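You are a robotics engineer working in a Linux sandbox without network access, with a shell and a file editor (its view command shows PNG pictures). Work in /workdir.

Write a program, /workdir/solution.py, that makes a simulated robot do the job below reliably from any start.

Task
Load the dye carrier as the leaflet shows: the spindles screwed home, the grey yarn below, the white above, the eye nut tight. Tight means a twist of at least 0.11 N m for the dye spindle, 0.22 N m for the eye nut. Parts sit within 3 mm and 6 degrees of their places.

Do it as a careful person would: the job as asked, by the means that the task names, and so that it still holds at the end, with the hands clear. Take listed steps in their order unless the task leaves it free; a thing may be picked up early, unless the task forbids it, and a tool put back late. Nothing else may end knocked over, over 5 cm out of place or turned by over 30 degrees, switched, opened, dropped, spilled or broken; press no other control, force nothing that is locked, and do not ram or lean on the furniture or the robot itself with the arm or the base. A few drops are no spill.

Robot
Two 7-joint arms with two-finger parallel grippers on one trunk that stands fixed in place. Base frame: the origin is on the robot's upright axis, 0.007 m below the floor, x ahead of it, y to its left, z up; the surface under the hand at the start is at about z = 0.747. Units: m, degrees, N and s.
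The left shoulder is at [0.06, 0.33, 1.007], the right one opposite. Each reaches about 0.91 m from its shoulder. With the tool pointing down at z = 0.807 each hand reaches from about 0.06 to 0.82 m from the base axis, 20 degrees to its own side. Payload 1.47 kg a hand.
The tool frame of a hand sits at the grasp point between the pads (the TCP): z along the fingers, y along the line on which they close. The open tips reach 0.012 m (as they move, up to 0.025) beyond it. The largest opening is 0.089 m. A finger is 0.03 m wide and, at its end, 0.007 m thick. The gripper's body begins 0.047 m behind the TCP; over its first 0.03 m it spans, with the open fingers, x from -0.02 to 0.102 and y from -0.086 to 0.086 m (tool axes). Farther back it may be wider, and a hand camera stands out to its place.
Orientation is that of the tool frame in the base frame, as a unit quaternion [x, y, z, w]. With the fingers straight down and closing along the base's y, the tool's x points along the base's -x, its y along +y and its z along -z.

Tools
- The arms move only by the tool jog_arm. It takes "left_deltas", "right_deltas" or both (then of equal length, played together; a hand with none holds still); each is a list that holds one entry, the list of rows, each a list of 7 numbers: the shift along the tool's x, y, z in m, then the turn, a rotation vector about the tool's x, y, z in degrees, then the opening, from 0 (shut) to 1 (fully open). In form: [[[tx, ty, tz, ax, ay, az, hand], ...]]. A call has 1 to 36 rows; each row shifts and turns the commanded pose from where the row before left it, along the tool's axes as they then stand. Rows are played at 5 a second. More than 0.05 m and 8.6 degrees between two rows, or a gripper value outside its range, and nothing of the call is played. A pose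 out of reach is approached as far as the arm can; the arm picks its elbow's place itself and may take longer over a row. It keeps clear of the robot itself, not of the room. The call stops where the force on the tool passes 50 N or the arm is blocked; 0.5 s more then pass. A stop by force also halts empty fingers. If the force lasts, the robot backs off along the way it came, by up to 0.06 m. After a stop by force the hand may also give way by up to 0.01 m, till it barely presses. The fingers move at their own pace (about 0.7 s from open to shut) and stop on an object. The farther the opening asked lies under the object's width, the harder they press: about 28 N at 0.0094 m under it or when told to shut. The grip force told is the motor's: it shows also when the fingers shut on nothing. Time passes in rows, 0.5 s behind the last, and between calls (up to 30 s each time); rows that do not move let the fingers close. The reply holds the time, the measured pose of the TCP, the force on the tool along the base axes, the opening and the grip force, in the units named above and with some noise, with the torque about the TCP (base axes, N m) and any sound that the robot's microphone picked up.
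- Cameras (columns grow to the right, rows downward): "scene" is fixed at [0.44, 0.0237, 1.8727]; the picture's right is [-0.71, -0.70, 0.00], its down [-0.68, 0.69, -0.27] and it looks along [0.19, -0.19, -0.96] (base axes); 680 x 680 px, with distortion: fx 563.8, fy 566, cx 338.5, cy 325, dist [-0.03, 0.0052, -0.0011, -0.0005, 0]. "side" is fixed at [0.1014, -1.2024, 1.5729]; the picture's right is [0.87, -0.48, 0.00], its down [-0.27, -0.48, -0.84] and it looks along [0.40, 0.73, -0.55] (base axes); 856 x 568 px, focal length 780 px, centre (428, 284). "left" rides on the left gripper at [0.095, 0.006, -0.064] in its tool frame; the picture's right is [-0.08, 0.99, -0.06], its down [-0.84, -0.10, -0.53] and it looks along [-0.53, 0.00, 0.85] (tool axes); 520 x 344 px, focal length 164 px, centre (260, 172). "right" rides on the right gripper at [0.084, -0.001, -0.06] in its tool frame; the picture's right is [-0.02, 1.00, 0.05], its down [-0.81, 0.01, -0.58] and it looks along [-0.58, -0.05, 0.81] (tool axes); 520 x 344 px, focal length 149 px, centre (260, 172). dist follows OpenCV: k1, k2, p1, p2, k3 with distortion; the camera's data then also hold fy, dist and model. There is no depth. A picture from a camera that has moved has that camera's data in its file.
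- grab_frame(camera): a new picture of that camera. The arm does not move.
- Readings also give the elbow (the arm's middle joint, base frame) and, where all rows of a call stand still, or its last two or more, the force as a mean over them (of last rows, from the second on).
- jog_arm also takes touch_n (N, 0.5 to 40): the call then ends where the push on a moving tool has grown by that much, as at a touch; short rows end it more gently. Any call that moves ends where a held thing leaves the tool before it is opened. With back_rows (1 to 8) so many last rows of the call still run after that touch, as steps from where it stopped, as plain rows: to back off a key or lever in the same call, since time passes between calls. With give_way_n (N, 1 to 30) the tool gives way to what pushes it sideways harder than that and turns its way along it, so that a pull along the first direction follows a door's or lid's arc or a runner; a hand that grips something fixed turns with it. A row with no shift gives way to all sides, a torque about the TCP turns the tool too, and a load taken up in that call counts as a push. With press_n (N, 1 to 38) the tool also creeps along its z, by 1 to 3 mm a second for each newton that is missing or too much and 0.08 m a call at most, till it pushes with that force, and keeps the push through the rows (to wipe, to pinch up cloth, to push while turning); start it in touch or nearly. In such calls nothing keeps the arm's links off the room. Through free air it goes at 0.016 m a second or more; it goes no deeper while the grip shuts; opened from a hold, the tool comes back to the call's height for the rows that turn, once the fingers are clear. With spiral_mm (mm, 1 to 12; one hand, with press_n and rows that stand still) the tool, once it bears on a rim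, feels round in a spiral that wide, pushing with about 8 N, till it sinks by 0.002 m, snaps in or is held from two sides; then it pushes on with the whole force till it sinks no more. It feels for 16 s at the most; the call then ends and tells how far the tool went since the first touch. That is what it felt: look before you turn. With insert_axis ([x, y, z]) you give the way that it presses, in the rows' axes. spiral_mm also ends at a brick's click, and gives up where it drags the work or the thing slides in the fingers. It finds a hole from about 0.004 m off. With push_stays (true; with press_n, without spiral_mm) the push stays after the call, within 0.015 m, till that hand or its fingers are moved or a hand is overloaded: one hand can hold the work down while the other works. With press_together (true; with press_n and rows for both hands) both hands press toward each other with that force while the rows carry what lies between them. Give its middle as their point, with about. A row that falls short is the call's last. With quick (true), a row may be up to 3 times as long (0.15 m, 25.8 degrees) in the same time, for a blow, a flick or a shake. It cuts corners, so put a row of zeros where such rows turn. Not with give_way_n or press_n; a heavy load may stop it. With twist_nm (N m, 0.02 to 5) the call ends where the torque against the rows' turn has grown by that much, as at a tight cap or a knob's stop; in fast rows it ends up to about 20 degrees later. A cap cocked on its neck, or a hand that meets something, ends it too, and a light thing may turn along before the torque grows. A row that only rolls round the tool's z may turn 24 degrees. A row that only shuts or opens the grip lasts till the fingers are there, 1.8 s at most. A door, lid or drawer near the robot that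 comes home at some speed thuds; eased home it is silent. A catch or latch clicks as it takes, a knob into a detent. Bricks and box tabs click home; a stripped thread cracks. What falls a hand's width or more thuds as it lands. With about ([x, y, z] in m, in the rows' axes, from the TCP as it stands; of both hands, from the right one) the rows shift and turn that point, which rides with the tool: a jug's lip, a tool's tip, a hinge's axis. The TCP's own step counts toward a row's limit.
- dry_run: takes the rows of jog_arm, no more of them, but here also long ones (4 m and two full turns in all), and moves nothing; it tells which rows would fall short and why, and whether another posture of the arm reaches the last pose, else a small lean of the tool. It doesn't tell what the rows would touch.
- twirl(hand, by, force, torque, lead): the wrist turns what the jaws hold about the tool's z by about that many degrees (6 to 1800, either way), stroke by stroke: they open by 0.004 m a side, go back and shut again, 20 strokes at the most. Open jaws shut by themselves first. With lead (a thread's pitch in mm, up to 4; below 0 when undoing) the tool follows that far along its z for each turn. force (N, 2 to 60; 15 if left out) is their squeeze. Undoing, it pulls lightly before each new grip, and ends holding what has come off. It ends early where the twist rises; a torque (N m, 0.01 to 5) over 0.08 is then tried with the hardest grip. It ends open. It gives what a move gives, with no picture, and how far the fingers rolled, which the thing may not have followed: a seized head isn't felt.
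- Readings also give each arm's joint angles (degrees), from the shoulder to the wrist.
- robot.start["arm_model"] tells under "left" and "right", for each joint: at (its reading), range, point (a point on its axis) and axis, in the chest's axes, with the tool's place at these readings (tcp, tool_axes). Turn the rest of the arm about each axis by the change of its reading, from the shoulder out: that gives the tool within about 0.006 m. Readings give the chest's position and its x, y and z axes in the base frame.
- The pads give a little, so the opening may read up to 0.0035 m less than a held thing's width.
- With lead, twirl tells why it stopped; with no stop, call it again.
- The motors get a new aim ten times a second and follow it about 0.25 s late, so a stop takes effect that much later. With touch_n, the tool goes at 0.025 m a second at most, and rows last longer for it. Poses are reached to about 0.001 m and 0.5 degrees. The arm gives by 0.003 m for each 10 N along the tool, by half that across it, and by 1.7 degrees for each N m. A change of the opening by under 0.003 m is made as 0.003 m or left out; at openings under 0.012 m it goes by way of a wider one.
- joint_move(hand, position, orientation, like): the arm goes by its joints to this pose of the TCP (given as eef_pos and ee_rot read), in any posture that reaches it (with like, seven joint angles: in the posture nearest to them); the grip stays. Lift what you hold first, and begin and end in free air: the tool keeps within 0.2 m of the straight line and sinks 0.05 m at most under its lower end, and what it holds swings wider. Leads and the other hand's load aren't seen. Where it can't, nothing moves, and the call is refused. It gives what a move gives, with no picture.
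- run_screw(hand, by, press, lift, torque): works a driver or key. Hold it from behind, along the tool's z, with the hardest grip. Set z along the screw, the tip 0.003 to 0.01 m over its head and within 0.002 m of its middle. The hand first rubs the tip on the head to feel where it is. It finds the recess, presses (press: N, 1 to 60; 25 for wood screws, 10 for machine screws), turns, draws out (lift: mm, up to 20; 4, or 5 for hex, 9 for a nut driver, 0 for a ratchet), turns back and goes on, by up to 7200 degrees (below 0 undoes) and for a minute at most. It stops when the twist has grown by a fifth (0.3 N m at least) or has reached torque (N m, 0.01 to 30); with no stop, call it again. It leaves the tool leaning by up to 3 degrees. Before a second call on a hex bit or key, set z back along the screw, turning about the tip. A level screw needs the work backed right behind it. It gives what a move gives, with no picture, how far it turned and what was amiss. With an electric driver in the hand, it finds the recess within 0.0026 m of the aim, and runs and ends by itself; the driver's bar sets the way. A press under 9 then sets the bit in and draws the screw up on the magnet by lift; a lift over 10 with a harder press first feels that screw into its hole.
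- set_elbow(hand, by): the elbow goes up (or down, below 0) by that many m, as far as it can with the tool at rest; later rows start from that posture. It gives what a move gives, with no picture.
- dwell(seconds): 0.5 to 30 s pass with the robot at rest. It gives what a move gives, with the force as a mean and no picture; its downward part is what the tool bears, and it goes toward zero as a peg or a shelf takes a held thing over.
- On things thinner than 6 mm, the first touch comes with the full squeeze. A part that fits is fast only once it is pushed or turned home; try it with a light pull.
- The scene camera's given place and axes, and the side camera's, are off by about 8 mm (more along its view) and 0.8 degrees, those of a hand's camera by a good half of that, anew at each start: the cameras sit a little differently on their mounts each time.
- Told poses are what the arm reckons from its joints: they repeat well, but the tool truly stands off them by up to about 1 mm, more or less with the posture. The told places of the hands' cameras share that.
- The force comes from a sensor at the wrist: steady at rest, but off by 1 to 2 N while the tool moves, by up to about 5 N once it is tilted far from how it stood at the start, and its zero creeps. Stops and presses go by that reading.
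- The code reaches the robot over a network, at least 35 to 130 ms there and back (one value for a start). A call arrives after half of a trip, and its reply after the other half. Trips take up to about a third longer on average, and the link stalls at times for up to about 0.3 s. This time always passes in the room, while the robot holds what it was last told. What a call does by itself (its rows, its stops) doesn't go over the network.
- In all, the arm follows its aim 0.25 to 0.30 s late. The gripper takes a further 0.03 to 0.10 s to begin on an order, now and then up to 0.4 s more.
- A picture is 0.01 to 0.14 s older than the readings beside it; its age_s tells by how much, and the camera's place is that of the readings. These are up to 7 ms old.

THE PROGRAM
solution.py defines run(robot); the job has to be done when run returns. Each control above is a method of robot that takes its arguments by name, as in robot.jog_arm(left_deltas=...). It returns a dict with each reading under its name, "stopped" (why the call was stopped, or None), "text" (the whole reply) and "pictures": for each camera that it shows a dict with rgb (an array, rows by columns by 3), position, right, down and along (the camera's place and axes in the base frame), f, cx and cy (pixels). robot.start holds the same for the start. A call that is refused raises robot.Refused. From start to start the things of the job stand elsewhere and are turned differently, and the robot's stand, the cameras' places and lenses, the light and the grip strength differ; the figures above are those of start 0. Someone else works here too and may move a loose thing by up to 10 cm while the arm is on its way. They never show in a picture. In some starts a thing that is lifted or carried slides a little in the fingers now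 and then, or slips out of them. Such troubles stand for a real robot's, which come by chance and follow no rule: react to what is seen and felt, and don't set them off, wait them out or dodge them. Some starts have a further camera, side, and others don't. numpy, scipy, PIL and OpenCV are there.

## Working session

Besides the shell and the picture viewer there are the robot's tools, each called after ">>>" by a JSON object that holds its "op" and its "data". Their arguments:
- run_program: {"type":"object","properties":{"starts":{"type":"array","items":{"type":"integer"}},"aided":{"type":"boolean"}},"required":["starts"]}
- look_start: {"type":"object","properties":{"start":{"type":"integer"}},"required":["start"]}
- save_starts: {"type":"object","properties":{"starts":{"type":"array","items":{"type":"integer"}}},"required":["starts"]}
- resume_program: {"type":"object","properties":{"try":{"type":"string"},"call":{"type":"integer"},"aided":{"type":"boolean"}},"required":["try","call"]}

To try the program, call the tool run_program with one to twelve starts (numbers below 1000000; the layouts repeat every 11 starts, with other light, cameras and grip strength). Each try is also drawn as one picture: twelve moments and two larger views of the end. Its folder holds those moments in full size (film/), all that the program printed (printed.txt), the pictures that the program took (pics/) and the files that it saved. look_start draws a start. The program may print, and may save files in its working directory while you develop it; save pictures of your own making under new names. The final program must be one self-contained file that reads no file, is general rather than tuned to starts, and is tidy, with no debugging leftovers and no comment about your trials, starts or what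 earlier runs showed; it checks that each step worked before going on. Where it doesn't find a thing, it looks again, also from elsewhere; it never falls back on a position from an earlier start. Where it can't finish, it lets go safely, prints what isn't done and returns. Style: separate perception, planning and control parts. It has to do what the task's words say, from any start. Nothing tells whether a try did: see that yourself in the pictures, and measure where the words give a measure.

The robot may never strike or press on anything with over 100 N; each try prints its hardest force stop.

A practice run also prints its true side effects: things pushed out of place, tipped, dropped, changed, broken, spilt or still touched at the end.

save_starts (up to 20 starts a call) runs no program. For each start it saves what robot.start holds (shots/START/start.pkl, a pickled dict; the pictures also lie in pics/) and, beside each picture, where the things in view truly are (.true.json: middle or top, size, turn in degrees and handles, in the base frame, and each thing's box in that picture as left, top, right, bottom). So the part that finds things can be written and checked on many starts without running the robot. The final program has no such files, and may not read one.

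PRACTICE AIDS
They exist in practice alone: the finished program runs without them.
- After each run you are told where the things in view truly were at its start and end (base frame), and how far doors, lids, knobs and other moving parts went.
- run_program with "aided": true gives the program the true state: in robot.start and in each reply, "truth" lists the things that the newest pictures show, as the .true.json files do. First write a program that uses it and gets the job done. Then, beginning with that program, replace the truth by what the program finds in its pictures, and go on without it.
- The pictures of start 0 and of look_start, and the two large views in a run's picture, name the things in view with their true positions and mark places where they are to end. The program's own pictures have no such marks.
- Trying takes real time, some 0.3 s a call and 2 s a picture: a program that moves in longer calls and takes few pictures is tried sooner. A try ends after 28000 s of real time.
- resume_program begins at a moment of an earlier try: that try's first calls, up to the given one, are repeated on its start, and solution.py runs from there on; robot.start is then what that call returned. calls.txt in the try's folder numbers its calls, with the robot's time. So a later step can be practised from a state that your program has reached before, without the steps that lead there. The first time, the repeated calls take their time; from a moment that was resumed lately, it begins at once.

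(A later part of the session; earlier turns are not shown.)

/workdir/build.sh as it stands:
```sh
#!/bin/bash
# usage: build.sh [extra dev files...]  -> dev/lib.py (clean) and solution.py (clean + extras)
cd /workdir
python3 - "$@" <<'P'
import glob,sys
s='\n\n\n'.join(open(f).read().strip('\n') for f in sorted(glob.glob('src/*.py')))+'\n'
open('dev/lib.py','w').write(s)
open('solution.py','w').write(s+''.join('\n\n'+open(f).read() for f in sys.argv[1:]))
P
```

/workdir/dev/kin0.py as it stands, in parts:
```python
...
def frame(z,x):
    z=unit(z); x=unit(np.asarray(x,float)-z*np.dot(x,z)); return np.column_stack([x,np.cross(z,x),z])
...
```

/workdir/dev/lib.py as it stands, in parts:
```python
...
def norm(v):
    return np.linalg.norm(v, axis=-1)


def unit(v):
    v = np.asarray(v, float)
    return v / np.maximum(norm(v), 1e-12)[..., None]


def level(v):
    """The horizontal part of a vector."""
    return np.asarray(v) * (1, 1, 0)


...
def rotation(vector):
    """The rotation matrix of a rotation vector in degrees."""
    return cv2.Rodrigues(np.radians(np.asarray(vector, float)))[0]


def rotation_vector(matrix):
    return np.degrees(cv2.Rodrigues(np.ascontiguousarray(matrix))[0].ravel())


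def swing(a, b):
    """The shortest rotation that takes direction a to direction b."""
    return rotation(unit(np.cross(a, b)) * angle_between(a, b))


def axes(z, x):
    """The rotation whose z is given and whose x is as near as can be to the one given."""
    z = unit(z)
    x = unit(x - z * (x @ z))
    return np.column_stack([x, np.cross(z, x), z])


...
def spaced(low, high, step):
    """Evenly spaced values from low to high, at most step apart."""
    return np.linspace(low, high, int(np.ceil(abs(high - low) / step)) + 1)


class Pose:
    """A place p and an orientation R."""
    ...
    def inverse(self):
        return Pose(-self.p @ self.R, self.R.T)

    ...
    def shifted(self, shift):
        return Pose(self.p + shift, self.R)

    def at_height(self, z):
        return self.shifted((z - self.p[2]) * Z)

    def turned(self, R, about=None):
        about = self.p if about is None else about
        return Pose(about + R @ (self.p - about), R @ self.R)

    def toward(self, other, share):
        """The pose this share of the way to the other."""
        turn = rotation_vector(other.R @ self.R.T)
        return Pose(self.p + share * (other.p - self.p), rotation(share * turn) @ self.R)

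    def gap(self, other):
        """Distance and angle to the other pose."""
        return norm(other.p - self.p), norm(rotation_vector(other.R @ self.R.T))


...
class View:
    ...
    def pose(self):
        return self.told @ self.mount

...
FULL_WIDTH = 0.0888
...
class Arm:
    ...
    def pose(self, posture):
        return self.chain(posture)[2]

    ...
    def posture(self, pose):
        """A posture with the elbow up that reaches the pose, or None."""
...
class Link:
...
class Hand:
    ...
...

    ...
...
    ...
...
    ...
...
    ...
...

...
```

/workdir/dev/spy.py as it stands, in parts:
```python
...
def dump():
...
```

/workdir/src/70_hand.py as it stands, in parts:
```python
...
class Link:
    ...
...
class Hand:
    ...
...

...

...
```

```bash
        pose = arm.pose(posture)
        inward = unit(level(arm.shoulder - pose.p))
        for pull in spaced(0, 0.2, 0.04):
            postures = arm.follow(posture, [pose.at_height(max(height, pose.p[2])).shifted(pull * inward)])
            if postures is not None and postures[-1][3] > 35:
                return postures[-1]
        return posture

    def route(self, arm, start, goal, width, load, extra=None):
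        """The postures through which an arm can swing from one posture to another, clear of everything, or None."""
        table = self.scene.table
        cloud = np.vstack([self.scene.cloud()] + ([] if extra is None else [extra]))
        tree = cKDTree(cloud)

        def clearance(posture):
            pose = arm.pose(posture)
            clear = min(arm.hand_clearance(pose, width, cloud), arm.limb_clearance(posture, cloud, table),
                        lowest(arm.boxes(width), pose) - table)
            if load is None:
                return clear
            skin = pose.apply(load.skin[::5])
            return min(clear, tree.query(skin, distance_upper_bound=FAR)[0].min(), skin[:, 2].min() - table)

        def is_clear(a, b):
            first, last, span = clearance(a), clearance(b), np.abs(b - a).max()
            return all(clearance(a + (b - a) * done / span)
                       >= min(0.03, 0.7 * first + 0.001 * done, 0.7 * last + 0.001 * (span - done))
                       for done in spaced(0, span, 3)[1:-1])

        if is_clear(start, goal):
            return [goal]
        for height in table + np.array([0.18, 0.28, 0.4]):
            up, over = self.raised(arm, start, height), self.raised(arm, goal, height)
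            for way in ([up, goal], [over, goal], [up, over, goal]):
                if all(is_clear(a, b) for a, b in zip([start, *way], way)):
                    return way
        return None


def resting_axis(thing):
    """The direction of a thing's z in the way of lying that is nearest to its attitude."""
    z = thing.pose.z
    tilt = np.radians(min([tilt for tilt, _ in thing.kind.rests], key=lambda tilt: abs(tilt - angle_between(z, Z))))
    return np.cos(tilt) * Z + np.sin(tilt) * unit(level(z))
E
python3 - <<'E'
s=open('/workdir/src/50_arm.py').read()
s=s.replace('''    def solve(self, pose, posture):
        """The posture near this one that reaches the pose, or None."""
        if norm(pose.p - 0.247 * pose.z - self.shoulder) > 0.725:
''','''    def may_reach(self, pose):
        """A quick test that rules out poses that are surely too far."""
        return norm(pose.p - WRIST * pose.z - self.shoulder) < 0.725

    def solve(self, pose, posture):
        """The posture near this one that reaches the pose, or None."""
        if not self.may_reach(pose):
''').replace("PALM = 0.047\n","PALM = 0.047\nWRIST = 0.247\n").replace("tool.p - 0.25 * tool.z","tool.p - WRIST * tool.z")
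open('/workdir/src/50_arm.py','w').write(s)
s=open('/workdir/src/60_plan.py').read().replace("if any(norm(pose.p - 0.247 * pose.z - arm.shoulder) > 0.725 for pose in poses):","if not all(map(arm.may_reach, poses)):")
open('/workdir/src/60_plan.py','w').write(s)
E
cat > src/70_hand.py <<'E'
# ======================================================================================================================
# Control: one hand
# ======================================================================================================================

ROW_TIME = 0.2
MOST_ROWS = 36
TURN_PER_ROW = 8.4
ROLL_PER_ROW = 23.5
FAST, SLOW, CREEP = 0.15, 0.025, 0.008


class Mishap(Exception):
    """A step didn't go as it should have."""


class Link:
    """The robot's controls, and its latest readings."""

    def __init__(self, robot):
        self.robot, self.readings = robot, robot.start

    def call(self, control, **arguments):
        try:
            reply = getattr(self.robot, control)(**arguments)
        except self.robot.Refused as refusal:
            raise Mishap(f"{control} was refused: {refusal}") from refusal
        if "left_eef_pos" in reply:
            self.readings = reply
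        return reply

    def picture(self, camera):
        return self.call("grab_frame", camera=camera)["pictures"][camera]


class Hand:
    """Moves one hand and checks the outcome.  `load` is the thing that it holds, in the tool's frame."""

    def __init__(self, side, link):
        self.side, self.link = side, link
        self.arm = Arm(side, link.robot.start)
        self.opening = FULL_WIDTH
        self.load, self.load_width = None, 0.0
        self.mount, self.calibrated, self.table_tone = Pose(), False, None

    def reading(self, name):
        return np.array(self.link.readings[f"{self.side}_{name}"])

    @property
    def pose(self):
        return Pose(self.reading("eef_pos"), Rotation.from_quat(self.reading("ee_rot")).as_matrix())

    @property
    def posture(self):
        return self.reading("joint angles")

    @property
    def width(self):
        return float(self.reading("width"))

    @property
    def force(self):
        return self.reading("wrist_force")

    @property
    def held(self):
        return self.load.at(self.pose @ self.load.pose)

    def look(self):
        """A picture from the hand's camera, with the gripper as a blind."""
        hulls = np.array([Box(low, high).hulls[0] for low, high in gripper_boxes(self.width)])
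        blinds = placed_hulls(hulls, self.pose, grown=0.001 if self.calibrated else 0.005)
        view = View(self.link.picture(self.side), self.mount, blinds, self.table_tone)
        if self.table_tone is None:
            self.table_tone = view.table_tone = view.tone_at(TABLE_MIDDLE)
        return view

    def check_load(self):
        if self.load is not None and self.width < self.load_width - 0.006:
            name, self.load = self.load.kind.name, None
            raise Mishap(f"the {name} slipped out of the {self.side} hand")

    def check_arrival(self, pose, stopped, tolerance=0.004):
        distance, angle = self.pose.gap(pose)
        if stopped or distance > tolerance or angle > 3:
            raise Mishap(f"the {self.side} hand ended {distance * 1000:.0f} mm and {angle:.0f} degrees off its aim"
                         + (f" ({stopped})" if stopped else ""))

    def play(self, steps, **options):
        """Plays steps (shift and turn in the tool's axes); gives the reason for a stop, if there was one."""
        rows = [[*map(float, step), float(np.clip(self.opening / FULL_WIDTH, 0, 1))] for step in steps]
        for first in range(0, len(rows), MOST_ROWS):
            reply = self.link.call("jog_arm", **{f"{self.side}_deltas": [rows[first:first + MOST_ROWS]]}, **options)
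            self.check_load()
            if reply["stopped"]:
                return reply["stopped"]
        return None

    def steps(self, poses, speed):
        """The steps of straight lines from the present pose through these."""
        steps, last = [], self.pose
        for pose in poses:
            first, (distance, angle) = last, last.gap(pose)
            count = int(np.ceil(max(distance / (speed * ROW_TIME), angle / TURN_PER_ROW, 1)))
            for k in range(1, count + 1):
                following = first.toward(pose, k / count)
                change, last = last.inverse() @ following, following
                steps.append([*change.p, *rotation_vector(change.R)])
        return steps

    def move(self, *poses, speed=FAST, tolerance=0.004):
        self.check_arrival(poses[-1], self.play(self.steps(poses, speed)), tolerance)

    def settle(self, pose):
        """Goes to a pose and takes out what error is left."""
        for _ in range(3):
            self.move(pose)
            if self.pose.gap(pose)[0] < 0.00025:
                break

    def feel(self, pose, force=3.0, speed=SLOW):
        """Goes toward a pose till something is touched; tells whether it was."""
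        stopped = self.play(self.steps([pose], speed), touch_n=force)
        if not stopped:
            self.check_arrival(pose, stopped)
        return bool(stopped)

    def roll(self, angle, lead=0.0, rate=ROLL_PER_ROW, **options):
        """Rolls about the tool's z, advancing by `lead` for each turn; gives the reason for a stop."""
        count = int(np.ceil(max(abs(angle) / rate, 1)))
        return self.play([[0, 0, lead * angle / 360 / count, 0, 0, angle / count]] * count, **options)

    def swing(self, posture):
        """Goes to a posture by the joints, in legs short enough to keep near a straight line."""
        first = self.posture
        middle, ends = self.arm.pose((first + posture) / 2), [self.arm.pose(first).p, self.arm.pose(posture).p]
        if segment_distances(middle.p[None], *ends)[0] > 0.15 or middle.p[2] < min(ends[0][2], ends[1][2]) - 0.035:
            self.swing((first + posture) / 2)
            self.swing(posture)
        elif np.abs(posture - first).max() > 0.3:
            pose = self.arm.pose(posture)
            reply = self.link.call("joint_move", hand=self.side, position=pose.p.tolist(), like=posture.tolist(),
                                   orientation=Rotation.from_matrix(pose.R).as_quat().tolist())
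            self.check_load()
            self.check_arrival(pose, reply["stopped"], 0.008)

    def open(self, width):
        self.load = None
        width = min(width, FULL_WIDTH)
        if abs(width - self.opening) > 0.001:
            self.opening = width
            self.play([np.zeros(6)])

    def grip(self, width, tolerance=0.005):
        """Shuts on something of this width."""
        self.opening = max(width - 0.014, 0) if width > 0.027 else 0.0
        self.play([np.zeros(6)])
        self.load_width = self.width
        if abs(self.width + 0.001 - width) > tolerance:
            raise Mishap(f"the {self.side} hand shut to {self.width * 1000:.0f} mm, not on {width * 1000:.0f} mm")

    def hold(self, thing):
        """Notes that this thing is between the pads, which have centred it."""
        load = self.pose.inverse() @ thing.pose
        load = load.turned(swing(load.z, load.z * (1, 0, 1)), np.zeros(3))
        self.load = thing.at(load.shifted(-load.p[1] * Y))
E
cat > src/80_job.py <<'E'
# ======================================================================================================================
# Control: the job
# ======================================================================================================================

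PARKED = np.array([-85.0, -20, 0, 122, 0, 78, 0])
CALIBRATION_VIEWS = ((0, -140, 0.15), (0, -50, 0.2), (30, 0, 0.17), (0, 50, 0.14), (0, 140, 0.19))


class Workshop:
    """Both hands at the table: looking, fetching and laying down."""

    def __init__(self, robot):
        self.link = Link(robot)
        self.hands = [Hand(side, self.link) for side in ("left", "right")]
        self.arms = [hand.arm for hand in self.hands]
        self.scene = Scene()
        self.planner = Planner(self.scene)

    def hand_of(self, arm):
        return self.hands[self.arms.index(arm)]

    def other(self, hand):
        return self.hands[1 - self.hands.index(hand)]

    @property
    def workers(self):
        """The arms that reach all of the base."""
        return [arm for arm in self.arms if norm(level(self.scene.base.pose.p - arm.shoulder)) < WORK_REACH + 0.02]

    def travel(self, hand, posture, alone=True):
        """Swings a hand to a posture.  Unless the two work together, the other one gets out of the way first."""
        if alone:
            self.park(self.other(hand))
        route = self.planner.route(hand.arm, hand.posture, posture, hand.width, hand.load)
        if route is None:
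            raise Mishap(f"the {hand.side} arm has no clear way")
        for waypoint in route:
            hand.swing(waypoint)

    def park(self, hand):
        if hand.pose.gap(hand.arm.pose(PARKED))[0] > 0.03:
            self.travel(hand, PARKED, alone=False)

    def survey(self):
        for hand in sorted(self.hands, key=lambda hand: -abs(hand.pose.p[1])):
            self.park(hand)
        view = View(self.link.picture("scene"))
        view.table_tone = view.tone_at(TABLE_MIDDLE)
        self.scene.read_overhead(view)
        if self.scene.base is None:
            raise Mishap("the base isn't to be seen")

    def touch_table(self):
        """Finds the table's height with the finger tips."""
        places = [(cost + norm(place - (0.5, 0, place[2])), place, hand) for hand in self.hands
                  for cost, place in self.planner.free_places(0.045, [hand.arm])]
        if not places:
            raise Mishap("there is no bare place at which to touch the table")
        _, place, hand = min(places, key=lambda entry: entry[0])
        above = Pose(place + 0.11 * Z, axes(-Z, place - hand.arm.shoulder))
        self.travel(hand, hand.arm.posture(above))
        hand.open(0.02)
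        hand.move(above.shifted(-0.045 * Z))
        if not hand.feel(above.shifted(-0.125 * Z)):
            raise Mishap("the table wasn't felt")
        touched = hand.pose
        hand.move(touched.shifted(0.003 * Z))
        hand.feel(touched.shifted(-0.004 * Z), speed=CREEP)
        self.scene.set_table(hand.pose.p[2] - finger_tip(hand.width))
        hand.move(above)

    def look_at_base(self):
        """Finds the base with the nearer hand's camera."""
        base = self.scene.base
        hand = min(self.hands, key=lambda hand: norm(base.pose.p - hand.arm.shoulder))
        outward = bearing(base.pose.p - hand.arm.shoulder)
        for lean, turn in product((15, 30), (0, 60, -60)):
            posture = self.planner.viewing(hand.arm, base.middle, lean, outward + turn, 0.18)
            if posture is not None:
                hand.open(FULL_WIDTH)
                self.travel(hand, posture)
                if self.scene.read_close(hand.look(), base, 0.05):
                    return
        raise Mishap("the base isn't where it was")

    def slide_base(self, goal):
        base = self.scene.base
        plan = self.planner.sliding(self.arms, goal)
        if plan is None:
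            raise Mishap("there is no room to take hold of the base")
        hand, grasp, shift = self.hand_of(plan.arm), plan.option, level(goal - base.pose.p)
        hand.open(grasp.opening)
        self.travel(hand, plan.posture)
        if hand.feel(grasp.pose, 5):
            raise Mishap("the hand met something on its way to the post")
        self.scene.forget_survey(base)
        hand.grip(grasp.width)
        hand.move(grasp.pose.shifted(shift), speed=0.04, tolerance=0.012)
        base.pose = base.pose.shifted(level(hand.pose.p - grasp.pose.p))
        hand.open(grasp.opening)
        hand.move(grasp.hover.shifted(shift), speed=0.08)

    def calibrate(self, hand):
        """Looks at the base from all sides, which tells both how the camera sits and where the base stands."""
        scene, views = self.scene, []
        outward = bearing(scene.base.pose.p - hand.arm.shoulder)
        hand.open(FULL_WIDTH)
        for lean, turn, distance in CALIBRATION_VIEWS:
            posture = self.planner.viewing(hand.arm, scene.base.middle, lean, outward + turn, distance)
            if posture is not None:
                self.travel(hand, posture)
                views.append(hand.look())
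        found = scene.locate(views[0], scene.base, 0.03, 0.05) if len(views) > 2 else None
        if found is not None:
            slack = Slack((0.01, 0.01, 0), (0, 0, 5), 0.002 if scene.base_measured else 0.02, 0.006, 0.5)
            found = fit(views, found, slack, (9, 7, 5, 3, 2, 1.5, 1.5))
        if found is None or found.score < 0.6:
            raise Mishap(f"the base doesn't show clearly to the {hand.side} camera")
        scene.base.pose, scene.base.scale, scene.base_measured = found.pose, found.scale, True
        hand.mount, hand.calibrated = views[0].mount, True

    def prepare(self):
        """Brings the base within easy reach and measures it."""
        self.touch_table()
        for _ in range(8):
            self.look_at_base()
            way, blockers = self.planner.base_way(self.arms)
            if norm(way[-1] - way[0]) < 0.02 or len(self.workers) == 2:
                break
            for thing in blockers:
                self.shift(thing, self.arms, list(zip(way, way[1:])))
            self.slide_base(way[1])
        if not self.workers:
            raise Mishap("the base is out of reach")
        for arm in self.workers:
            self.calibrate(self.hand_of(arm))

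    def pick(self, thing, plan, square):
        """Looks at a thing from above, takes it and lifts it; gives the hand."""
        hand = self.hand_of(plan.arm)
        for _ in range(4):
            hand.open(FULL_WIDTH)
            self.travel(hand, plan.posture)
            if not self.scene.read_close(hand.look(), thing, 0.003 if hand.calibrated else 0.015):
                raise Mishap(f"the {thing.kind.name} isn't where it was")
            plan = self.planner.grasp(thing, [hand.arm], square, hand.posture)
            if plan is None:
                return None
            distance, angle = hand.pose.gap(plan.option.hover)
            if distance < 0.03 and angle < 25 and np.abs(plan.posture - hand.posture).max() < 40:
                break
        else:
            raise Mishap(f"no steady view of the {thing.kind.name}")
        grasp = plan.option
        hand.opening = grasp.opening
        self.descend(hand, grasp, thing.skin[:, 2].min())
        hand.grip(grasp.width)
        hand.hold(thing)
        self.scene.take(thing)
        hand.move(hand.pose.shifted(0.015 * Z), grasp.hover, speed=0.08)
        return hand

    def descend(self, hand, grasp, floor):
        """Brings the open fingers down round a thing.  If they belong just over the floor, they feel for it first."""
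        hand.move(grasp.hover, grasp.pose.toward(grasp.hover, 0.6))
        near = grasp.pose.shifted(0.003 * Z)
        grounded = lowest(gripper_boxes(grasp.width), grasp.pose) < self.scene.table + 2 * FLOOR_GAP
        if hand.feel(near if grounded else grasp.pose, 4) and hand.pose.gap(grasp.pose)[0] > 0.002:
            raise Mishap(f"the {hand.side} fingers came down on something")
        if grounded:
            swing_down = (finger_tip(grasp.width) - finger_tip(hand.width)) * -grasp.pose.z[2]
            if hand.feel(grasp.pose.shifted(-(swing_down + 0.004) * Z), 3, CREEP):
                hand.move(grasp.pose.at_height(hand.pose.p[2] + swing_down + FLOOR_GAP))
            else:
                raise Mishap("the table wasn't felt")

    def lay_down(self, hand, users, keep_clear=()):
        """Lays what a hand holds on a free place of the table."""
        plan = self.planner.setting_down(hand.arm, hand.posture, hand.load, hand.width, users, keep_clear)
        if plan is None:
            raise Mishap(f"there is no place for the {hand.load.kind.name}")
        pose = plan.option @ hand.load.pose.inverse()
        self.travel(hand, plan.posture)
        hand.move(pose.shifted(0.04 * Z))
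        if not hand.feel(pose.shifted(0.003 * Z)):
            hand.feel(pose.shifted(-0.006 * Z), speed=CREEP)
        thing = hand.load.at(plan.option)
        self.scene.loose.append(thing)
        hand.open(hand.width + 0.012)
        hand.move(hand.pose.shifted(HOVER * unit(Z - 2 * pose.z)), speed=0.1)
        return thing

    def shift(self, thing, users, keep_clear=()):
        """Moves a thing to a free place where one of the arms `users` can take it squarely."""
        plan = self.planner.grasp(thing, self.arms, False)
        hand = plan and self.pick(thing, plan, False)
        if hand is None:
            raise Mishap(f"there is no way to take the {thing.kind.name}")
        return self.lay_down(hand, users, keep_clear)
E
cat > dev/spy.py <<'E'
import pickle as _pk, time as _tm, traceback as _tb, sys as _sys
_LOG=[]; _OUT=open('trace.txt','w')
def say(*a): print(*a,file=_OUT,flush=True)
def _r(v,n=4): return np.round(np.asarray(v,float),n).tolist()
def desc(t): return f"{t.kind.name[:14]} m={_r(t.middle)} yaw={bearing(t.pose.x):.1f} z={_r(t.pose.z,3)} s={t.scale:.4f} sc={t.score:.2f}"
_call=Link.call
def _spy(self,control,**a):
    st=[f.name for f in _tb.extract_stack()[:-1] if f.name not in('play','call','run','<module>','picture')][-3:]
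    try: r=_call(self,control,**a)
    except Mishap as e: say('REFUSED',e); raise
    Link.n=getattr(Link,'n',0)+1
    if control=='grab_frame':
        W=_W[0]; h=[x for x in W.hands if x.side==a['camera']]
        pk=lambda t:(t.kind.name,t.kind is CARRIER,t.pose.p,t.pose.R,t.scale)
        _LOG.append(dict(n=Link.n,tag='/'.join(st),cam=a['camera'],pic=r['pictures'][a['camera']],truth=r.get('truth'),state={k:v for k,v in self.readings.items() if k not in('pictures','text','truth')},
            mount=(h[0].mount.p,h[0].mount.R) if h else None,tone=h[0].table_tone if h else None,load=pk(h[0].load) if h and h[0].load else None,table=W.scene.table,things=[pk(t) for t in W.scene.things()]))
        say(Link.n,'PIC',len(_LOG)-1,a['camera'],'/'.join(st))
    else:
        h=a.get('hand') or ('left' if 'left_deltas' in a else 'right')
        ex=[l[:110] for l in r['text'].split('\n') if not l.startswith(('chest','left_','right_','time')) and 'joints allow' not in l]
        dq=np.abs(np.array(a['like'])-r[h+'_joint angles']).max() if 'like' in a else 0
        say(Link.n,r['time'],h[0],'/'.join(st),*r[h+'_eef_pos'],'F',*r[h+'_wrist_force'],'T',*r[h+'_wrist_torque'],'w',r[h+'_width'],'q7',r[h+'_joint angles'][6],f'dq={dq:.0f}' if dq>5 else '',*ex)
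    return r
Link.call=_spy
_W=[]; _init=Workshop.__init__
def _ini(self,robot): _W[:]=[self]; _init(self,robot)
Workshop.__init__=_ini
_rc=Scene.read_close
def _rc2(self,view,target,*a):
    m=target.middle; ok=_rc(self,view,target,*a); tr=_LOG[-1]['truth'] or []
    e=min([target.middle-t['centre'] for t in tr],key=norm,default=np.zeros(3))
    say('   SEE',ok,desc(target),'moved',_r((target.middle-m)*1000,1),'err',_r(e*1000,1)); return ok
Scene.read_close=_rc2
_ro=Scene.read_overhead
def _ro2(self,view):
    _ro(self,view); say('   SURVEY',*[f"{t.kind.name.split()[-1 if t.kind.shape is not PACKAGE else 0]}({t.middle[0]:.2f},{t.middle[1]:.2f},{t.score:.2f})" for t in [self.base,*self.loose,*self.fixtures.values()] if t])
Scene.read_overhead=_ro2
def dump():
    for e in _LOG:
        if 'rgb' in e['pic']: e['pic']=dict(e['pic']); e['png']=cv2.imencode('.png',e['pic'].pop('rgb'))[1].tobytes()
    _pk.dump(_LOG,open('log.pkl','wb'))
def guarded(f):
    def run(robot):
        try: f(robot)
        except Exception: say(_tb.format_exc()); print(_tb.format_exc()[-700:])
        finally: dump()
    return run
E
cat > dev/x1.py <<'E'
@guarded
def run(robot):
    W=Workshop(robot); W.survey(); W.prepare(); S=W.scene
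    print('table',S.table,desc(S.base),[(_r(h.mount.p),_r(rotation_vector(h.mount.R),2)) for h in W.hands])
    for kind in (NUT,STAR,SPINDLE,CONE,WASHER,GREY,SPACER,RACK):
        ts=[t for t in S.things() if t.kind is kind]
        if not ts: continue
        t,h=min(product(ts,W.hands),key=lambda e:norm(e[0].middle-e[1].arm.shoulder)); o=bearing(t.middle-h.arm.shoulder)
        for lean,turn in ((0,-120),(0,0),(0,120),(35,0),(35,150))[::1 if kind in(NUT,CONE,SPINDLE) else 2]:
            q=W.planner.viewing(h.arm,t.middle+t.height/2*Z*is_upright(t),lean,o+turn,.075+lean*.001)
            if q is not None: W.travel(h,q); S.read_close(h.look(),t,.003); _LOG[-1]['tag']=kind.name; _LOG[-1]['fit']=(t.pose.p,t.pose.R)
E
./build.sh dev/spy.py dev/x1.py; python3 -c "
import ast;ast.parse(open('/workdir/solution.py').read())"
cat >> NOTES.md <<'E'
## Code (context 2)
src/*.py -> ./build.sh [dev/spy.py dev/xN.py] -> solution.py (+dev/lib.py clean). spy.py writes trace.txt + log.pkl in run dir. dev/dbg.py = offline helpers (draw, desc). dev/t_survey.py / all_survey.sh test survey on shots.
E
```

```text
(no output)
```

>>> {"op": "run_program", "data": {"starts": [8], "aided": true}}

```text
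start 8: the program ran to its end; ended at 107 s after 63 calls; force stops 0; side effects: the hand isn't clear of dc base; picture: runs/013_start8/film.png
truly, at the start (base frame, m): carrier base middle [0.746, -0.149, 0.829], turned 71.0 degrees; grey trial package middle [0.72, 0.11, 0.758], turned 21.0 degrees; white trial package middle [0.505, 0.253, 0.758], turned -178.0 degrees; package spacer middle [0.622, -0.542, 0.739], turned -11.0 degrees; sealing cone middle [0.715, -0.313, 0.741], turned 105.0 degrees; grey trial package middle [0.52, -0.118, 0.758], turned -110.0 degrees; white trial package middle [0.448, -0.066, 0.758], turned -58.0 degrees; package spacer middle [0.722, 0.202, 0.739], turned 25.0 degrees; sealing cone middle [0.47, 0.148, 0.741], turned -61.0 degrees; grey trial package middle [0.566, -0.468, 0.758], turned 67.0 degrees; white trial package middle [0.622, -0.363, 0.758], turned 77.0 degrees; package spacer middle [0.557, -0.217, 0.739], turned -118.0 degrees; sealing cone middle [0.602, 0.089, 0.741], turned 86.0 degrees; star plate middle [0.803, -0.557, 0.751], turned -87.0 degrees; thick washer middle [0.714, -0.393, 0.738], turned -141.0 degrees; dye spindle middle [0.83, 0.171, 0.747], turned 177.0 degrees
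truly, at the end (base frame, m): carrier base middle [0.653, -0.155, 0.829], turned 71.0 degrees; grey trial package middle [0.72, 0.11, 0.758], turned 21.0 degrees; white trial package middle [0.505, 0.253, 0.758], turned -178.0 degrees; package spacer middle [0.622, -0.542, 0.739], turned -11.0 degrees; sealing cone middle [0.715, -0.313, 0.741], turned 105.0 degrees; grey trial package middle [0.383, 0.23, 0.758], turned -75.0 degrees; white trial package middle [0.363, 0.093, 0.758], turned -38.0 degrees; package spacer middle [0.722, 0.202, 0.739], turned 25.0 degrees; sealing cone middle [0.47, 0.148, 0.741], turned -61.0 degrees; grey trial package middle [0.566, -0.468, 0.758], turned 67.0 degrees; white trial package middle [0.622, -0.363, 0.758], turned 77.0 degrees; package spacer middle [0.505, -0.344, 0.739], turned -133.0 degrees; sealing cone middle [0.602, 0.089, 0.741], turned 86.0 degrees; star plate middle [0.803, -0.557, 0.751], turned -87.0 degrees; thick washer middle [0.714, -0.393, 0.738], turned -141.0 degrees; dye spindle middle [0.83, 0.171, 0.747], turned 177.0 degrees
  self.slide_base(way[1])
    ~~~~~~~~~~~~~~~^^^^^^^^
  File "solution.py", line 1611, in slide_base
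    hand.move(grasp.hover.shifted(shift), speed=0.08)
    ~~~~~~~~~^^^^^^^^^^^^^^^^^^^^^^^^^^^^^^^^^^^^^^^^
  File "solution.py", line 1454, in move
    self.check_arrival(poses[-1], self.play(self.steps(poses, speed)), tolerance)
    ~~~~~~~~~~~~~~~~~~^^^^^^^^^^^^^^^^^^^^^^^^^^^^^^^^^^^^^^^^^^^^^^^^^^^^^^^^^^^
  File "solution.py", line 1428, in check_arrival
    raise Mishap(f"the {self.side} hand ended {distance * 1000:.0f} mm and {angle:.0f} degrees off its aim"
                 + (f" ({stopped})" if stopped else ""))
<run_path>.Mishap: the right hand ended 7 mm and 1 degrees off its aim
```

```bash
cd /workdir && d=$(ls -d runs/*/ | tail -1); grep -v "PIC\|travel/swing" $d/trace.txt | cut -c1-170 | head -48
```

```text
   SURVEY base(0.75,-0.15,0.91) spacer(0.56,-0.22,1.00) spacer(0.63,-0.55,1.00) spacer(0.72,0.19,0.99) washer(0.72,-0.40,0.99) grey(0.58,-0.48,0.97) grey(0.52,-0.12,0.97)
6 19.0 r prepare/touch_table/open 0.5003 -0.3432 0.8522 F -0.4 -0.1 0.1 T 0.02 -0.06 0.0 w 0.02 q7 0.2 
7 20.0 r prepare/touch_table/move 0.5 -0.3447 0.8067 F -0.2 0.5 0.7 T -0.06 -0.03 0.0 w 0.02 q7 0.2 
8 22.8 r prepare/touch_table/feel 0.4996 -0.3434 0.759 F -1.0 0.0 1.4 T -0.01 -0.07 0.0 w 0.02 q7 0.0  stopped in row 12 (right hand): the force on the tool changed by as
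9 23.6 r prepare/touch_table/move 0.4996 -0.3435 0.7623 F -0.3 0.2 0.0 T -0.03 -0.03 0.0 w 0.02 q7 0.4 
10 25.0 r prepare/touch_table/feel 0.4995 -0.3432 0.7593 F -0.2 -0.2 0.2 T 0.03 -0.03 0.01 w 0.02 q7 0.0  stopped in row 4 (right hand): the force on the tool changed by 
11 26.4 r prepare/touch_table/move 0.4997 -0.3436 0.8523 F -0.7 0.0 0.0 T 0.0 -0.09 0.0 w 0.02 q7 0.2 
12 27.7 r prepare/look_at_base/open 0.4999 -0.3434 0.8523 F -0.6 0.0 0.1 T 0.0 -0.08 0.0 w 0.0889 q7 0.2 
   SEE True carrier base m=[0.741, -0.1483, 0.8279] yaw=41.3 z=[0.0, 0.0, 1.0] s=1.0402 sc=0.95 moved [-9.3, 4.3, -0.0] err [-5.0, 0.7, -1.1]
   SEE True package spacer m=[0.5508, -0.2161, 0.739] yaw=-0.0 z=[0.0, 0.0, 1.0] s=1.0402 sc=0.72 moved [1.3, 2.9, 0.0] err [-6.2, 0.9, -0.0]
17 34.3 r pick/descend/move 0.5501 -0.2166 0.8025 F -0.1 0.0 0.2 T 0.01 0.0 0.0 w 0.0681 q7 3.1 
18 36.7 r pick/descend/feel 0.551 -0.216 0.7594 F -0.2 -0.1 -0.1 T 0.03 -0.03 0.01 w 0.0681 q7 3.1 
19 38.5 r pick/descend/feel 0.5512 -0.2158 0.7533 F -0.2 0.1 0.1 T -0.01 -0.02 0.01 w 0.0681 q7 2.7  stopped in row 6 (right hand): the force on the tool changed by as mu
20 39.2 r pick/descend/move 0.5501 -0.2166 0.7574 F -0.4 0.1 0.6 T -0.01 -0.06 0.0 w 0.0681 q7 3.1 
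21 40.2 r shift/pick/grip 0.5504 -0.2164 0.7576 F -0.6 0.3 1.0 T -0.03 -0.1 0.0 w 0.0499 q7 3.1 
22 41.8 r shift/pick/move 0.5506 -0.2159 0.8322 F -0.1 0.3 -0.1 T -0.04 -0.01 0.0 w 0.0499 q7 3.2 
24 44.1 r shift/lay_down/move 0.4999 -0.3441 0.7979 F -0.3 0.4 0.1 T -0.06 -0.04 0.0 w 0.0499 q7 2.7 
25 46.2 r shift/lay_down/feel 0.4996 -0.3434 0.7598 F -0.3 0.1 0.4 T -0.01 -0.05 0.0 w 0.0499 q7 3.5 
26 47.6 r shift/lay_down/feel 0.4998 -0.3437 0.7578 F -0.4 0.2 0.3 T -0.02 -0.07 0.0 w 0.0499 q7 3.4  stopped in row 4 (right hand): the force on the tool changed by as m
27 48.6 r shift/lay_down/open 0.4998 -0.3437 0.7578 F -0.5 0.3 0.3 T -0.04 -0.07 0.01 w 0.0619 q7 3.4 
28 50.0 r shift/lay_down/move 0.4989 -0.3446 0.8326 F -0.6 0.5 -0.1 T -0.07 -0.07 0.0 w 0.0619 q7 3.2 
29 51.8 r shift/pick/open 0.4991 -0.3446 0.8324 F -0.6 0.5 0.0 T -0.08 -0.09 0.0 w 0.0889 q7 3.2 
   SEE True grey package m=[0.5155, -0.1177, 0.7582] yaw=-0.0 z=[0.0, 0.0, 1.0] s=1.0402 sc=0.76 moved [4.9, -6.2, 0.0] err [-4.5, 0.3, 0.2]
32 54.4 r pick/descend/move 0.515 -0.1176 0.8307 F -0.5 0.2 0.3 T -0.02 -0.07 0.0 w 0.0741 q7 5.0 
33 56.8 r pick/descend/feel 0.5164 -0.1175 0.7856 F -0.3 0.4 0.5 T -0.05 -0.03 0.0 w 0.0741 q7 5.0 
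34 58.0 r shift/pick/grip 0.5165 -0.1172 0.7855 F -0.8 -0.4 0.0 T 0.05 -0.09 0.01 w 0.0559 q7 4.9 
35 59.6 r shift/pick/move 0.5154 -0.118 0.8611 F -0.6 -0.1 -0.3 T 0.01 -0.08 0.0 w 0.0559 q7 5.1 
37 63.8 r shift/lay_down/move 0.3794 0.2293 0.824 F -0.3 0.1 -0.4 T -0.01 -0.05 0.0 w 0.0559 q7 5.8 
38 66.0 r shift/lay_down/feel 0.3807 0.2267 0.7891 F -0.3 0.4 -0.5 T -0.04 -0.04 0.0 w 0.0559 q7 5.8 
39 67.6 r shift/lay_down/feel 0.3804 0.2262 0.7858 F -0.1 -0.2 0.4 T -0.02 0.01 0.01 w 0.0559 q7 5.5  stopped in row 5 (right hand): the force on the tool changed by as m
40 68.6 r shift/lay_down/open 0.3804 0.2262 0.7857 F -0.1 0.1 0.4 T 0.0 -0.01 0.0 w 0.0684 q7 5.5 
41 70.0 r shift/lay_down/move 0.381 0.226 0.8604 F -0.3 0.0 0.0 T -0.01 -0.05 0.01 w 0.0684 q7 5.5 
42 71.4 r shift/pick/open 0.381 0.226 0.8602 F -0.2 0.1 0.4 T -0.02 -0.02 0.0 w 0.0889 q7 5.5 
   SEE True white package m=[0.4432, -0.0674, 0.7582] yaw=-0.0 z=[0.0, 0.0, 1.0] s=1.0402 sc=0.85 moved [2.5, -2.5, 0.0] err [-4.8, -1.4, 0.2]
45 76.1 r pick/descend/move 0.4433 -0.0676 0.8302 F -0.3 -0.2 0.2 T 0.03 -0.04 0.01 w 0.0741 q7 4.4 
46 78.5 r pick/descend/feel 0.4431 -0.0685 0.7866 F -0.3 -0.1 0.3 T 0.01 -0.05 0.01 w 0.0741 q7 4.3 
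47 79.7 r shift/pick/grip 0.4432 -0.0686 0.7869 F -0.1 -0.5 0.9 T 0.02 -0.07 -0.01 w 0.0567 q7 4.4 
48 81.3 r shift/pick/move 0.4435 -0.0676 0.8603 F -0.4 0.1 -0.8 T -0.01 -0.04 0.0 w 0.0567 q7 3.9 
50 83.5 r shift/lay_down/move 0.3604 0.0877 0.8278 F -0.5 0.0 0.1 T 0.0 -0.07 0.0 w 0.0567 q7 5.2 
51 85.6 r shift/lay_down/feel 0.3593 0.088 0.7891 F -0.5 0.3 -0.1 T -0.04 -0.08 0.0 w 0.0567 q7 5.1 
52 87.2 r shift/lay_down/feel 0.3596 0.0875 0.7866 F -0.2 -0.1 0.4 T 0.0 -0.07 0.0 w 0.0567 q7 5.3  stopped in row 5 (right hand): the force on the tool changed by as muc
53 88.2 r shift/lay_down/open 0.3596 0.0875 0.7865 F -0.5 -0.1 0.1 T 0.02 -0.07 0.0 w 0.0689 q7 5.3 
54 89.6 r shift/lay_down/move 0.3585 0.0874 0.8615 F -0.4 -0.2 -0.2 T 0.02 -0.06 0.01 w 0.0689 q7 5.1 
55 91.1 r prepare/slide_base/open 0.3593 0.0874 0.8619 F -0.7 0.0 0.1 T 0.0 -0.1 0.0 w 0.052 q7 5.1 
59 99.5 r prepare/slide_base/feel 0.7411 -0.1508 0.8081 F -0.2 0.2 0.3 T -0.04 -0.02 -0.03 w 0.052 q7 66.4 
60 100.6 r prepare/slide_base/grip 0.7449 -0.1515 0.8069 F 11.7 2.1 0.2 T 0.01 0.07 0.06 w 0.0187 q7 66.6 
61 103.6 r prepare/slide_base/move 0.6526 -0.1562 0.8053 F 12.9 -1.1 -1.4 T 0.06 -0.2 -0.12 w 0.0187 q7 54.7 
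62 105.0 r prepare/slide_base/open 0.6527 -0.1563 0.8054 F -0.5 -0.2 0.4 T -0.02 -0.05 -0.06 w 0.0515 q7 54.8 
```

```bash
cd /workdir && d=runs/013_start8; grep "^5[678] \|^63 " $d/trace.txt | cut -c1-250; grep -c dq= $d/trace.txt; wc -l dev/lib.py; cat > dev/x2.py <<'E'
@guarded
def run(robot):
    W=Workshop(robot); h=W.hands[1]; print(h.posture)
    h.opening=h.width; P=h.pose; T=P.shifted(.075*unit(Z-2*P.z))
    def sh(tag): print(tag,_r((h.pose.p-T.p)*1000,1),_r(rotation_vector(h.pose.R@T.R.T),1),end=' | ')
    h.play(h.steps([T],.08)); sh('m'); print(h.posture)
    for i in range(2): h.play([np.zeros(6)]); sh('z')
    T=Pose((.5,-.3,1.0),axes(-Z,X)); h.play(h.steps([h.pose.shifted(.1*unit(Z-2*P.z))],.1)); h.swing(h.arm.posture(T)); print(); sh('jm')
    for d in ([0,0,0],[0,0,0],[0,0,-.03],[0,0,0],[0,0,0],[0,0,-.002],[0,0,-.002],[.001,0,0],[.001,0,0],[-.001,0,0],[0,.001,0],[0,-.001,0],[0,0,.002],[.0003,0,0],[.0003,0,0],[0,0,0]):
        T=T.shifted(np.array(d)); h.play([[*(np.array(d)@T.R),0,0,0]]); print(); sh(_r(np.array(d)*1000,1))
E
./build.sh dev/spy.py dev/x2.py
```

```text
56 92.5 r slide_base/travel/swing 0.3599 0.0873 1.0146 F -0.7 0.0 0.2 T 0.0 -0.09 0.0 w 0.052 q7 4.6 
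57 94.8 r slide_base/travel/swing 0.741 -0.1931 1.0152 F 0.0 0.1 0.1 T -0.01 0.01 0.01 w 0.052 q7 81.4 
58 95.9 r slide_base/travel/swing 0.7409 -0.1927 0.8691 F 0.0 -0.2 -0.2 T 0.03 0.0 0.01 w 0.052 q7 68.5 
63 107.4 r prepare/slide_base/move 0.6461 -0.1887 0.8708 F -0.4 0.0 0.1 T -0.01 -0.04 -0.04 w 0.0512 q7 58.4 
1
1709 dev/lib.py
```

>>> {"op": "resume_program", "data": {"try": "013_start8", "call": 62}}

```text
start 8: the program ran to its end; ended at 105 s after 0 calls; force stops 0; side effects: the hand isn't clear of dc base; picture: runs/014_start8/film.png
truly, at the start (base frame, m): carrier base middle [0.746, -0.149, 0.829], turned 71.0 degrees; grey trial package middle [0.72, 0.11, 0.758], turned 21.0 degrees; white trial package middle [0.505, 0.253, 0.758], turned -178.0 degrees; package spacer middle [0.622, -0.542, 0.739], turned -11.0 degrees; sealing cone middle [0.715, -0.313, 0.741], turned 105.0 degrees; grey trial package middle [0.52, -0.118, 0.758], turned -110.0 degrees; white trial package middle [0.448, -0.066, 0.758], turned -58.0 degrees; package spacer middle [0.722, 0.202, 0.739], turned 25.0 degrees; sealing cone middle [0.47, 0.148, 0.741], turned -61.0 degrees; grey trial package middle [0.566, -0.468, 0.758], turned 67.0 degrees; white trial package middle [0.622, -0.363, 0.758], turned 77.0 degrees; package spacer middle [0.557, -0.217, 0.739], turned -118.0 degrees; sealing cone middle [0.602, 0.089, 0.741], turned 86.0 degrees; star plate middle [0.803, -0.557, 0.751], turned -87.0 degrees; thick washer middle [0.714, -0.393, 0.738], turned -141.0 degrees; dye spindle middle [0.83, 0.171, 0.747], turned 177.0 degrees
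truly, at the end (base frame, m): carrier base middle [0.653, -0.155, 0.829], turned 71.0 degrees; grey trial package middle [0.72, 0.11, 0.758], turned 21.0 degrees; white trial package middle [0.505, 0.253, 0.758], turned -178.0 degrees; package spacer middle [0.622, -0.542, 0.739], turned -11.0 degrees; sealing cone middle [0.715, -0.313, 0.741], turned 105.0 degrees; grey trial package middle [0.383, 0.23, 0.758], turned -75.0 degrees; white trial package middle [0.363, 0.093, 0.758], turned -38.0 degrees; package spacer middle [0.722, 0.202, 0.739], turned 25.0 degrees; sealing cone middle [0.47, 0.148, 0.741], turned -61.0 degrees; grey trial package middle [0.566, -0.468, 0.758], turned 67.0 degrees; white trial package middle [0.622, -0.363, 0.758], turned 77.0 degrees; package spacer middle [0.505, -0.344, 0.739], turned -133.0 degrees; sealing cone middle [0.602, 0.089, 0.741], turned 86.0 degrees; star plate middle [0.803, -0.557, 0.751], turned -87.0 degrees; thick washer middle [0.714, -0.393, 0.738], turned -141.0 degrees; dye spindle middle [0.83, 0.171, 0.747], turned 177.0 degrees
robot)
         ~^^^^^^^
  File "solution.py", line 1763, in run
    W=Workshop(robot); h=W.hands[1]; print(h.posture)
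  File "solution.py", line 1737, in _ini
    def _ini(self,robot): _W[:]=[self]; _init(self,robot)
                                        ~~~~~^^^^^^^^^^^^
  File "solution.py", line 1524, in __init__
    self.hands = [Hand(side, self.link) for side in ("left", "right")]
                  ~~~~^^^^^^^^^^^^^^^^^
  File "solution.py", line 1383, in __init__
    self.arm = Arm(side, link.robot.start)
               ~~~^^^^^^^^^^^^^^^^^^^^^^^^
  File "solution.py", line 963, in __init__
    picture = start["pictures"][side]
              ~~~~~~~~~~~~~~~~~^^^^^^
KeyError: 'left'
```

```bash
cd /workdir && python3 - <<'E'
s=open('dev/spy.py').read()
s=s.replace("def _ini(self,robot): _W[:]=[self]; _init(self,robot)\n","""def _ini(self,robot):
    _W[:]=[self]
    if 'left' not in robot.start.get('pictures',{}) or 'right' not in robot.start['pictures']:
        if 'left_eef_pos' not in robot.start: robot.start.update(robot.dwell(seconds=.5)); Link.n=getattr(Link,'n',0)+1
        robot.start['pictures']={c:robot.grab_frame(camera=c)['pictures'][c] for c in('left','right')}; Link.n=getattr(Link,'n',0)+2
    _init(self,robot)
_CONST={k:v for k,v in list(globals().items()) if isinstance(v,Kind) or isinstance(v,type) and v.__module__==Pose.__module__}
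class _P(_pk.Pickler):
    def persistent_id(s,o):
        if isinstance(o,Link): return 'link'
        if isinstance(o,(Kind,type)): return next((k for k,v in _CONST.items() if v is o),None)
def checkpoint(W,tag=''):
    import os; os.makedirs('ck',exist_ok=True); n=getattr(Link,'n',0)
    with open(f'ck/{n}.pkl','wb') as f: _P(f).dump(W.__dict__)
    say('CHECKPOINT',n,tag)
def restore(cls,robot,name,n):
    Link.n=n; W=cls(robot)
    class U(_pk.Unpickler):
        def persistent_load(s,k): return W.link if k=='link' else _CONST[k]
    W.__dict__.update(U(open(f'/workdir/runs/{name}/ck/{n}.pkl','rb')).load()); return W
""")
open('dev/spy.py','w').write(s)
E
./build.sh dev/spy.py dev/x2.py; grep dq= runs/013_start8/trace.txt | cut -c1-200
```

```text
23 43.1 r lay_down/travel/swing 0.4994 -0.3438 0.8326 F -0.1 0.1 0.6 T -0.01 -0.01 0.0 w 0.0499 q7 2.6 dq=7
```

>>> {"op": "resume_program", "data": {"try": "013_start8", "call": 62}}

```text
start 8: the program ran to its end; ended at 125 s after 23 calls; force stops 0; side effects: none; picture: runs/015_start8/film.png
truly, at the start (base frame, m): carrier base middle [0.746, -0.149, 0.829], turned 71.0 degrees; grey trial package middle [0.72, 0.11, 0.758], turned 21.0 degrees; white trial package middle [0.505, 0.253, 0.758], turned -178.0 degrees; package spacer middle [0.622, -0.542, 0.739], turned -11.0 degrees; sealing cone middle [0.715, -0.313, 0.741], turned 105.0 degrees; grey trial package middle [0.52, -0.118, 0.758], turned -110.0 degrees; white trial package middle [0.448, -0.066, 0.758], turned -58.0 degrees; package spacer middle [0.722, 0.202, 0.739], turned 25.0 degrees; sealing cone middle [0.47, 0.148, 0.741], turned -61.0 degrees; grey trial package middle [0.566, -0.468, 0.758], turned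 67.0 degrees; white trial package middle [0.622, -0.363, 0.758], turned 77.0 degrees; package spacer middle [0.557, -0.217, 0.739], turned -118.0 degrees; sealing cone middle [0.602, 0.089, 0.741], turned 86.0 degrees; star plate middle [0.803, -0.557, 0.751], turned -87.0 degrees; thick washer middle [0.714, -0.393, 0.738], turned -141.0 degrees; dye spindle middle [0.83, 0.171, 0.747], turned 177.0 degrees
truly, at the end (base frame, m): carrier base middle [0.653, -0.155, 0.829], turned 71.0 degrees; grey trial package middle [0.72, 0.11, 0.758], turned 21.0 degrees; white trial package middle [0.505, 0.253, 0.758], turned -178.0 degrees; package spacer middle [0.622, -0.542, 0.739], turned -11.0 degrees; sealing cone middle [0.715, -0.313, 0.741], turned 105.0 degrees; grey trial package middle [0.383, 0.23, 0.758], turned -75.0 degrees; white trial package middle [0.363, 0.093, 0.758], turned -38.0 degrees; package spacer middle [0.722, 0.202, 0.739], turned 25.0 degrees; sealing cone middle [0.47, 0.148, 0.741], turned -61.0 degrees; grey trial package middle [0.566, -0.468, 0.758], turned 67.0 degrees; white trial package middle [0.622, -0.363, 0.758], turned 77.0 degrees; package spacer middle [0.505, -0.344, 0.739], turned -133.0 degrees; sealing cone middle [0.602, 0.089, 0.741], turned 86.0 degrees; star plate middle [0.803, -0.557, 0.751], turned -87.0 degrees; thick washer middle [0.714, -0.393, 0.738], turned -141.0 degrees; dye spindle middle [0.83, 0.171, 0.747], turned 177.0 degrees
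[-4.  42.2  7.5 93.8 55.7 58.1 54.8]
m [-4.2, 3.7, 1.5] [0.3, 0.4, 0.5] | [-7.3 35.2  5.7 94.3 52.5 66.1 58.1]
z [-3.9, 3.7, 1.6] [0.4, 0.3, 0.5] | z [-4.0, 3.7, 1.5] [0.4, 0.3, 0.5] | 
jm [-0.2, 0.4, 0.4] [-0.1, 0.0, 0.2] | 
[0.0, 0.0, 0.0] [0.1, 0.5, 0.4] [-0.1, 0.1, 0.1] | 
[0.0, 0.0, 0.0] [0.1, 0.5, 0.4] [-0.1, 0.1, 0.1] | 
[0.0, 0.0, -30.0] [-0.2, -0.3, 0.3] [-0.1, 0.2, 0.1] | 
[0.0, 0.0, 0.0] [-0.1, -0.2, 0.6] [-0.1, 0.1, 0.1] | 
[0.0, 0.0, 0.0] [-0.1, -0.2, 0.6] [-0.1, 0.1, 0.1] | 
[0.0, 0.0, -2.0] [-0.1, -0.3, 0.5] [-0.1, 0.1, 0.1] | 
[0.0, 0.0, -2.0] [-0.3, -0.1, 0.3] [-0.1, 0.1, 0.1] | 
[1.0, 0.0, 0.0] [-0.2, 0.3, 0.6] [-0.1, 0.1, 0.2] | 
[1.0, 0.0, 0.0] [0.2, 0.2, 0.4] [-0.1, 0.1, 0.1] | 
[-1.0, 0.0, 0.0] [0.3, -0.7, 0.2] [-0.1, 0.1, 0.1] | 
[0.0, 1.0, 0.0] [0.5, 0.2, 0.5] [-0.1, 0.1, 0.1] | 
[0.0, -1.0, 0.0] [-0.3, 0.3, 0.4] [-0.1, 0.1, 0.1] | 
[0.0, 0.0, 2.0] [0.3, -0.6, 0.5] [-0.1, 0.1, 0.1] | 
[0.3, 0.0, 0.0] [-0.1, -0.5, 0.4] [-0.1, 0.1, 0.1] | 
[0.3, 0.0, 0.0] [0.4, 0.4, 0.4] [-0.1, 0.1, 0.1] | 
[0.0, 0.0, 0.0] [0.5, 0.4, 0.4] [-0.1, 0.1, 0.1] |
```

```bash
cd /workdir && python3 - <<'E'
s=open('src/70_hand.py').read()
s=s.replace('''    """Moves one hand and checks the outcome.  `load` is the thing that it holds, in the tool's frame."""
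''','''    """Moves one hand and checks the outcome.

    `aim` is the pose last commanded, from which the next rows go on.  `load` is what it holds, in the tool's frame.
    """
''').replace('''        self.opening = FULL_WIDTH
''','''        self.aim, self.opening = self.pose, self.width
''')
a=s.index("    def check_arrival"); b=s.index("    def swing(")
s=s[:a]+'''    def check_arrival(self, stopped, tolerance=0.004):
        distance, angle = self.pose.gap(self.aim)
        if stopped or distance > tolerance or angle > 3:
            self.aim = self.pose
            raise Mishap(f"the {self.side} hand " + (f"was stopped: {stopped}" if stopped else "fell short of its aim"))

    def play(self, poses, **options):
        """Plays one row for each pose; gives the reason for a stop, if there was one."""
        for first in range(0, len(poses), MOST_ROWS):
            path = [self.aim, *poses[first:first + MOST_ROWS]]
            steps = [before.inverse() @ after for before, after in zip(path, path[1:])]
            rows = np.round([[*step.p, *rotation_vector(step.R), min(self.opening / FULL_WIDTH, 1)] for step in steps], 7)
            reply = self.link.call("jog_arm", **{f"{self.side}_deltas": [rows.tolist()]}, **options)
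            self.aim = path[-1]
            if reply["stopped"] and "touch_n" in options:
                way = unit(path[-1].p - path[0].p)
                self.aim = min(path, key=lambda pose: norm(pose.p - self.pose.p))
                self.aim = self.aim.shifted(way * ((self.pose.p - self.aim.p) @ way))
            elif reply["stopped"]:
                self.aim = self.pose
            elif "press_n" in options:
                self.aim = self.aim.at_height(self.pose.p[2])
            self.check_load()
            if reply["stopped"]:
                return reply["stopped"]
        return None

    def line(self, poses, speed):
        """Poses a row apart on straight lines from the aim through these."""
        path = []
        for before, after in zip([self.aim, *poses], poses):
            distance, angle = before.gap(after)
            count = int(np.ceil(max(distance / (speed * ROW_TIME), angle / TURN_PER_ROW, 1)))
            path += [before.toward(after, (k + 1) / count) for k in range(count)]
        return path

    def move(self, *poses, speed=FAST, tolerance=0.004):
        stopped = self.play(self.line(poses, speed))
        if not stopped and self.pose.gap(self.aim)[0] > 0.0015 and norm(self.force) < 4:
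            self.aim = self.pose
            stopped = self.play(self.line(poses[-1:], SLOW))
        self.check_arrival(stopped, tolerance)

    def settle(self, pose):
        """Goes to a pose, and nudges the aim till the tool stands right over or under it."""
        self.move(pose)
        for _ in range(6):
            error = level(pose.p - self.pose.p)
            if norm(error) < 0.0003:
                break
            self.play([self.aim.shifted(0.6 * error)])

    def feel(self, pose, force=3.0, speed=SLOW):
        """Goes toward a pose till something is touched; tells whether it was."""
        stopped = self.play(self.line([pose], speed), touch_n=force)
        if not stopped:
            self.check_arrival(stopped)
        return bool(stopped)

    def turn(self, angle, axis, lead=0.0, rate=TURN_PER_ROW, **options):
        """Turns clockwise, seen from above, about the upright through `axis`, sinking by `lead` in each full turn."""
        angles = spaced(0, angle, rate)[1:]
        return self.play([self.aim.turned(rotation(-a * Z), axis).shifted(-lead * a / 360 * Z) for a in angles], **options)

    def roll(self, angle, lead=0.0, rate=ROLL_PER_ROW, **options):
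        """Rolls about the tool's own z, which may go faster than other turns."""
        angles = spaced(0, angle, rate)[1:]
        return self.play([self.aim @ Pose(lead * a / 360 * Z, rotation(a * Z)) for a in angles], **options)

'''+s[b:]
s=s.replace('''            pose = self.arm.pose(posture)
            reply''','''            self.aim = pose = self.arm.pose(posture)
            reply''').replace('self.check_arrival(pose, reply["stopped"], 0.008)','self.check_arrival(reply["stopped"], 0.008)').replace("self.play([np.zeros(6)])","self.play([self.aim])")
open('src/70_hand.py','w').write(s)
s=open('src/80_job.py').read().replace("hand.move(hand.pose.shifted(","hand.move(hand.aim.shifted(").replace("touched = hand.pose","touched = hand.aim")
open('src/80_job.py','w').write(s)
E
./build.sh dev/spy.py dev/x1.py
```

```text
(no output)
```

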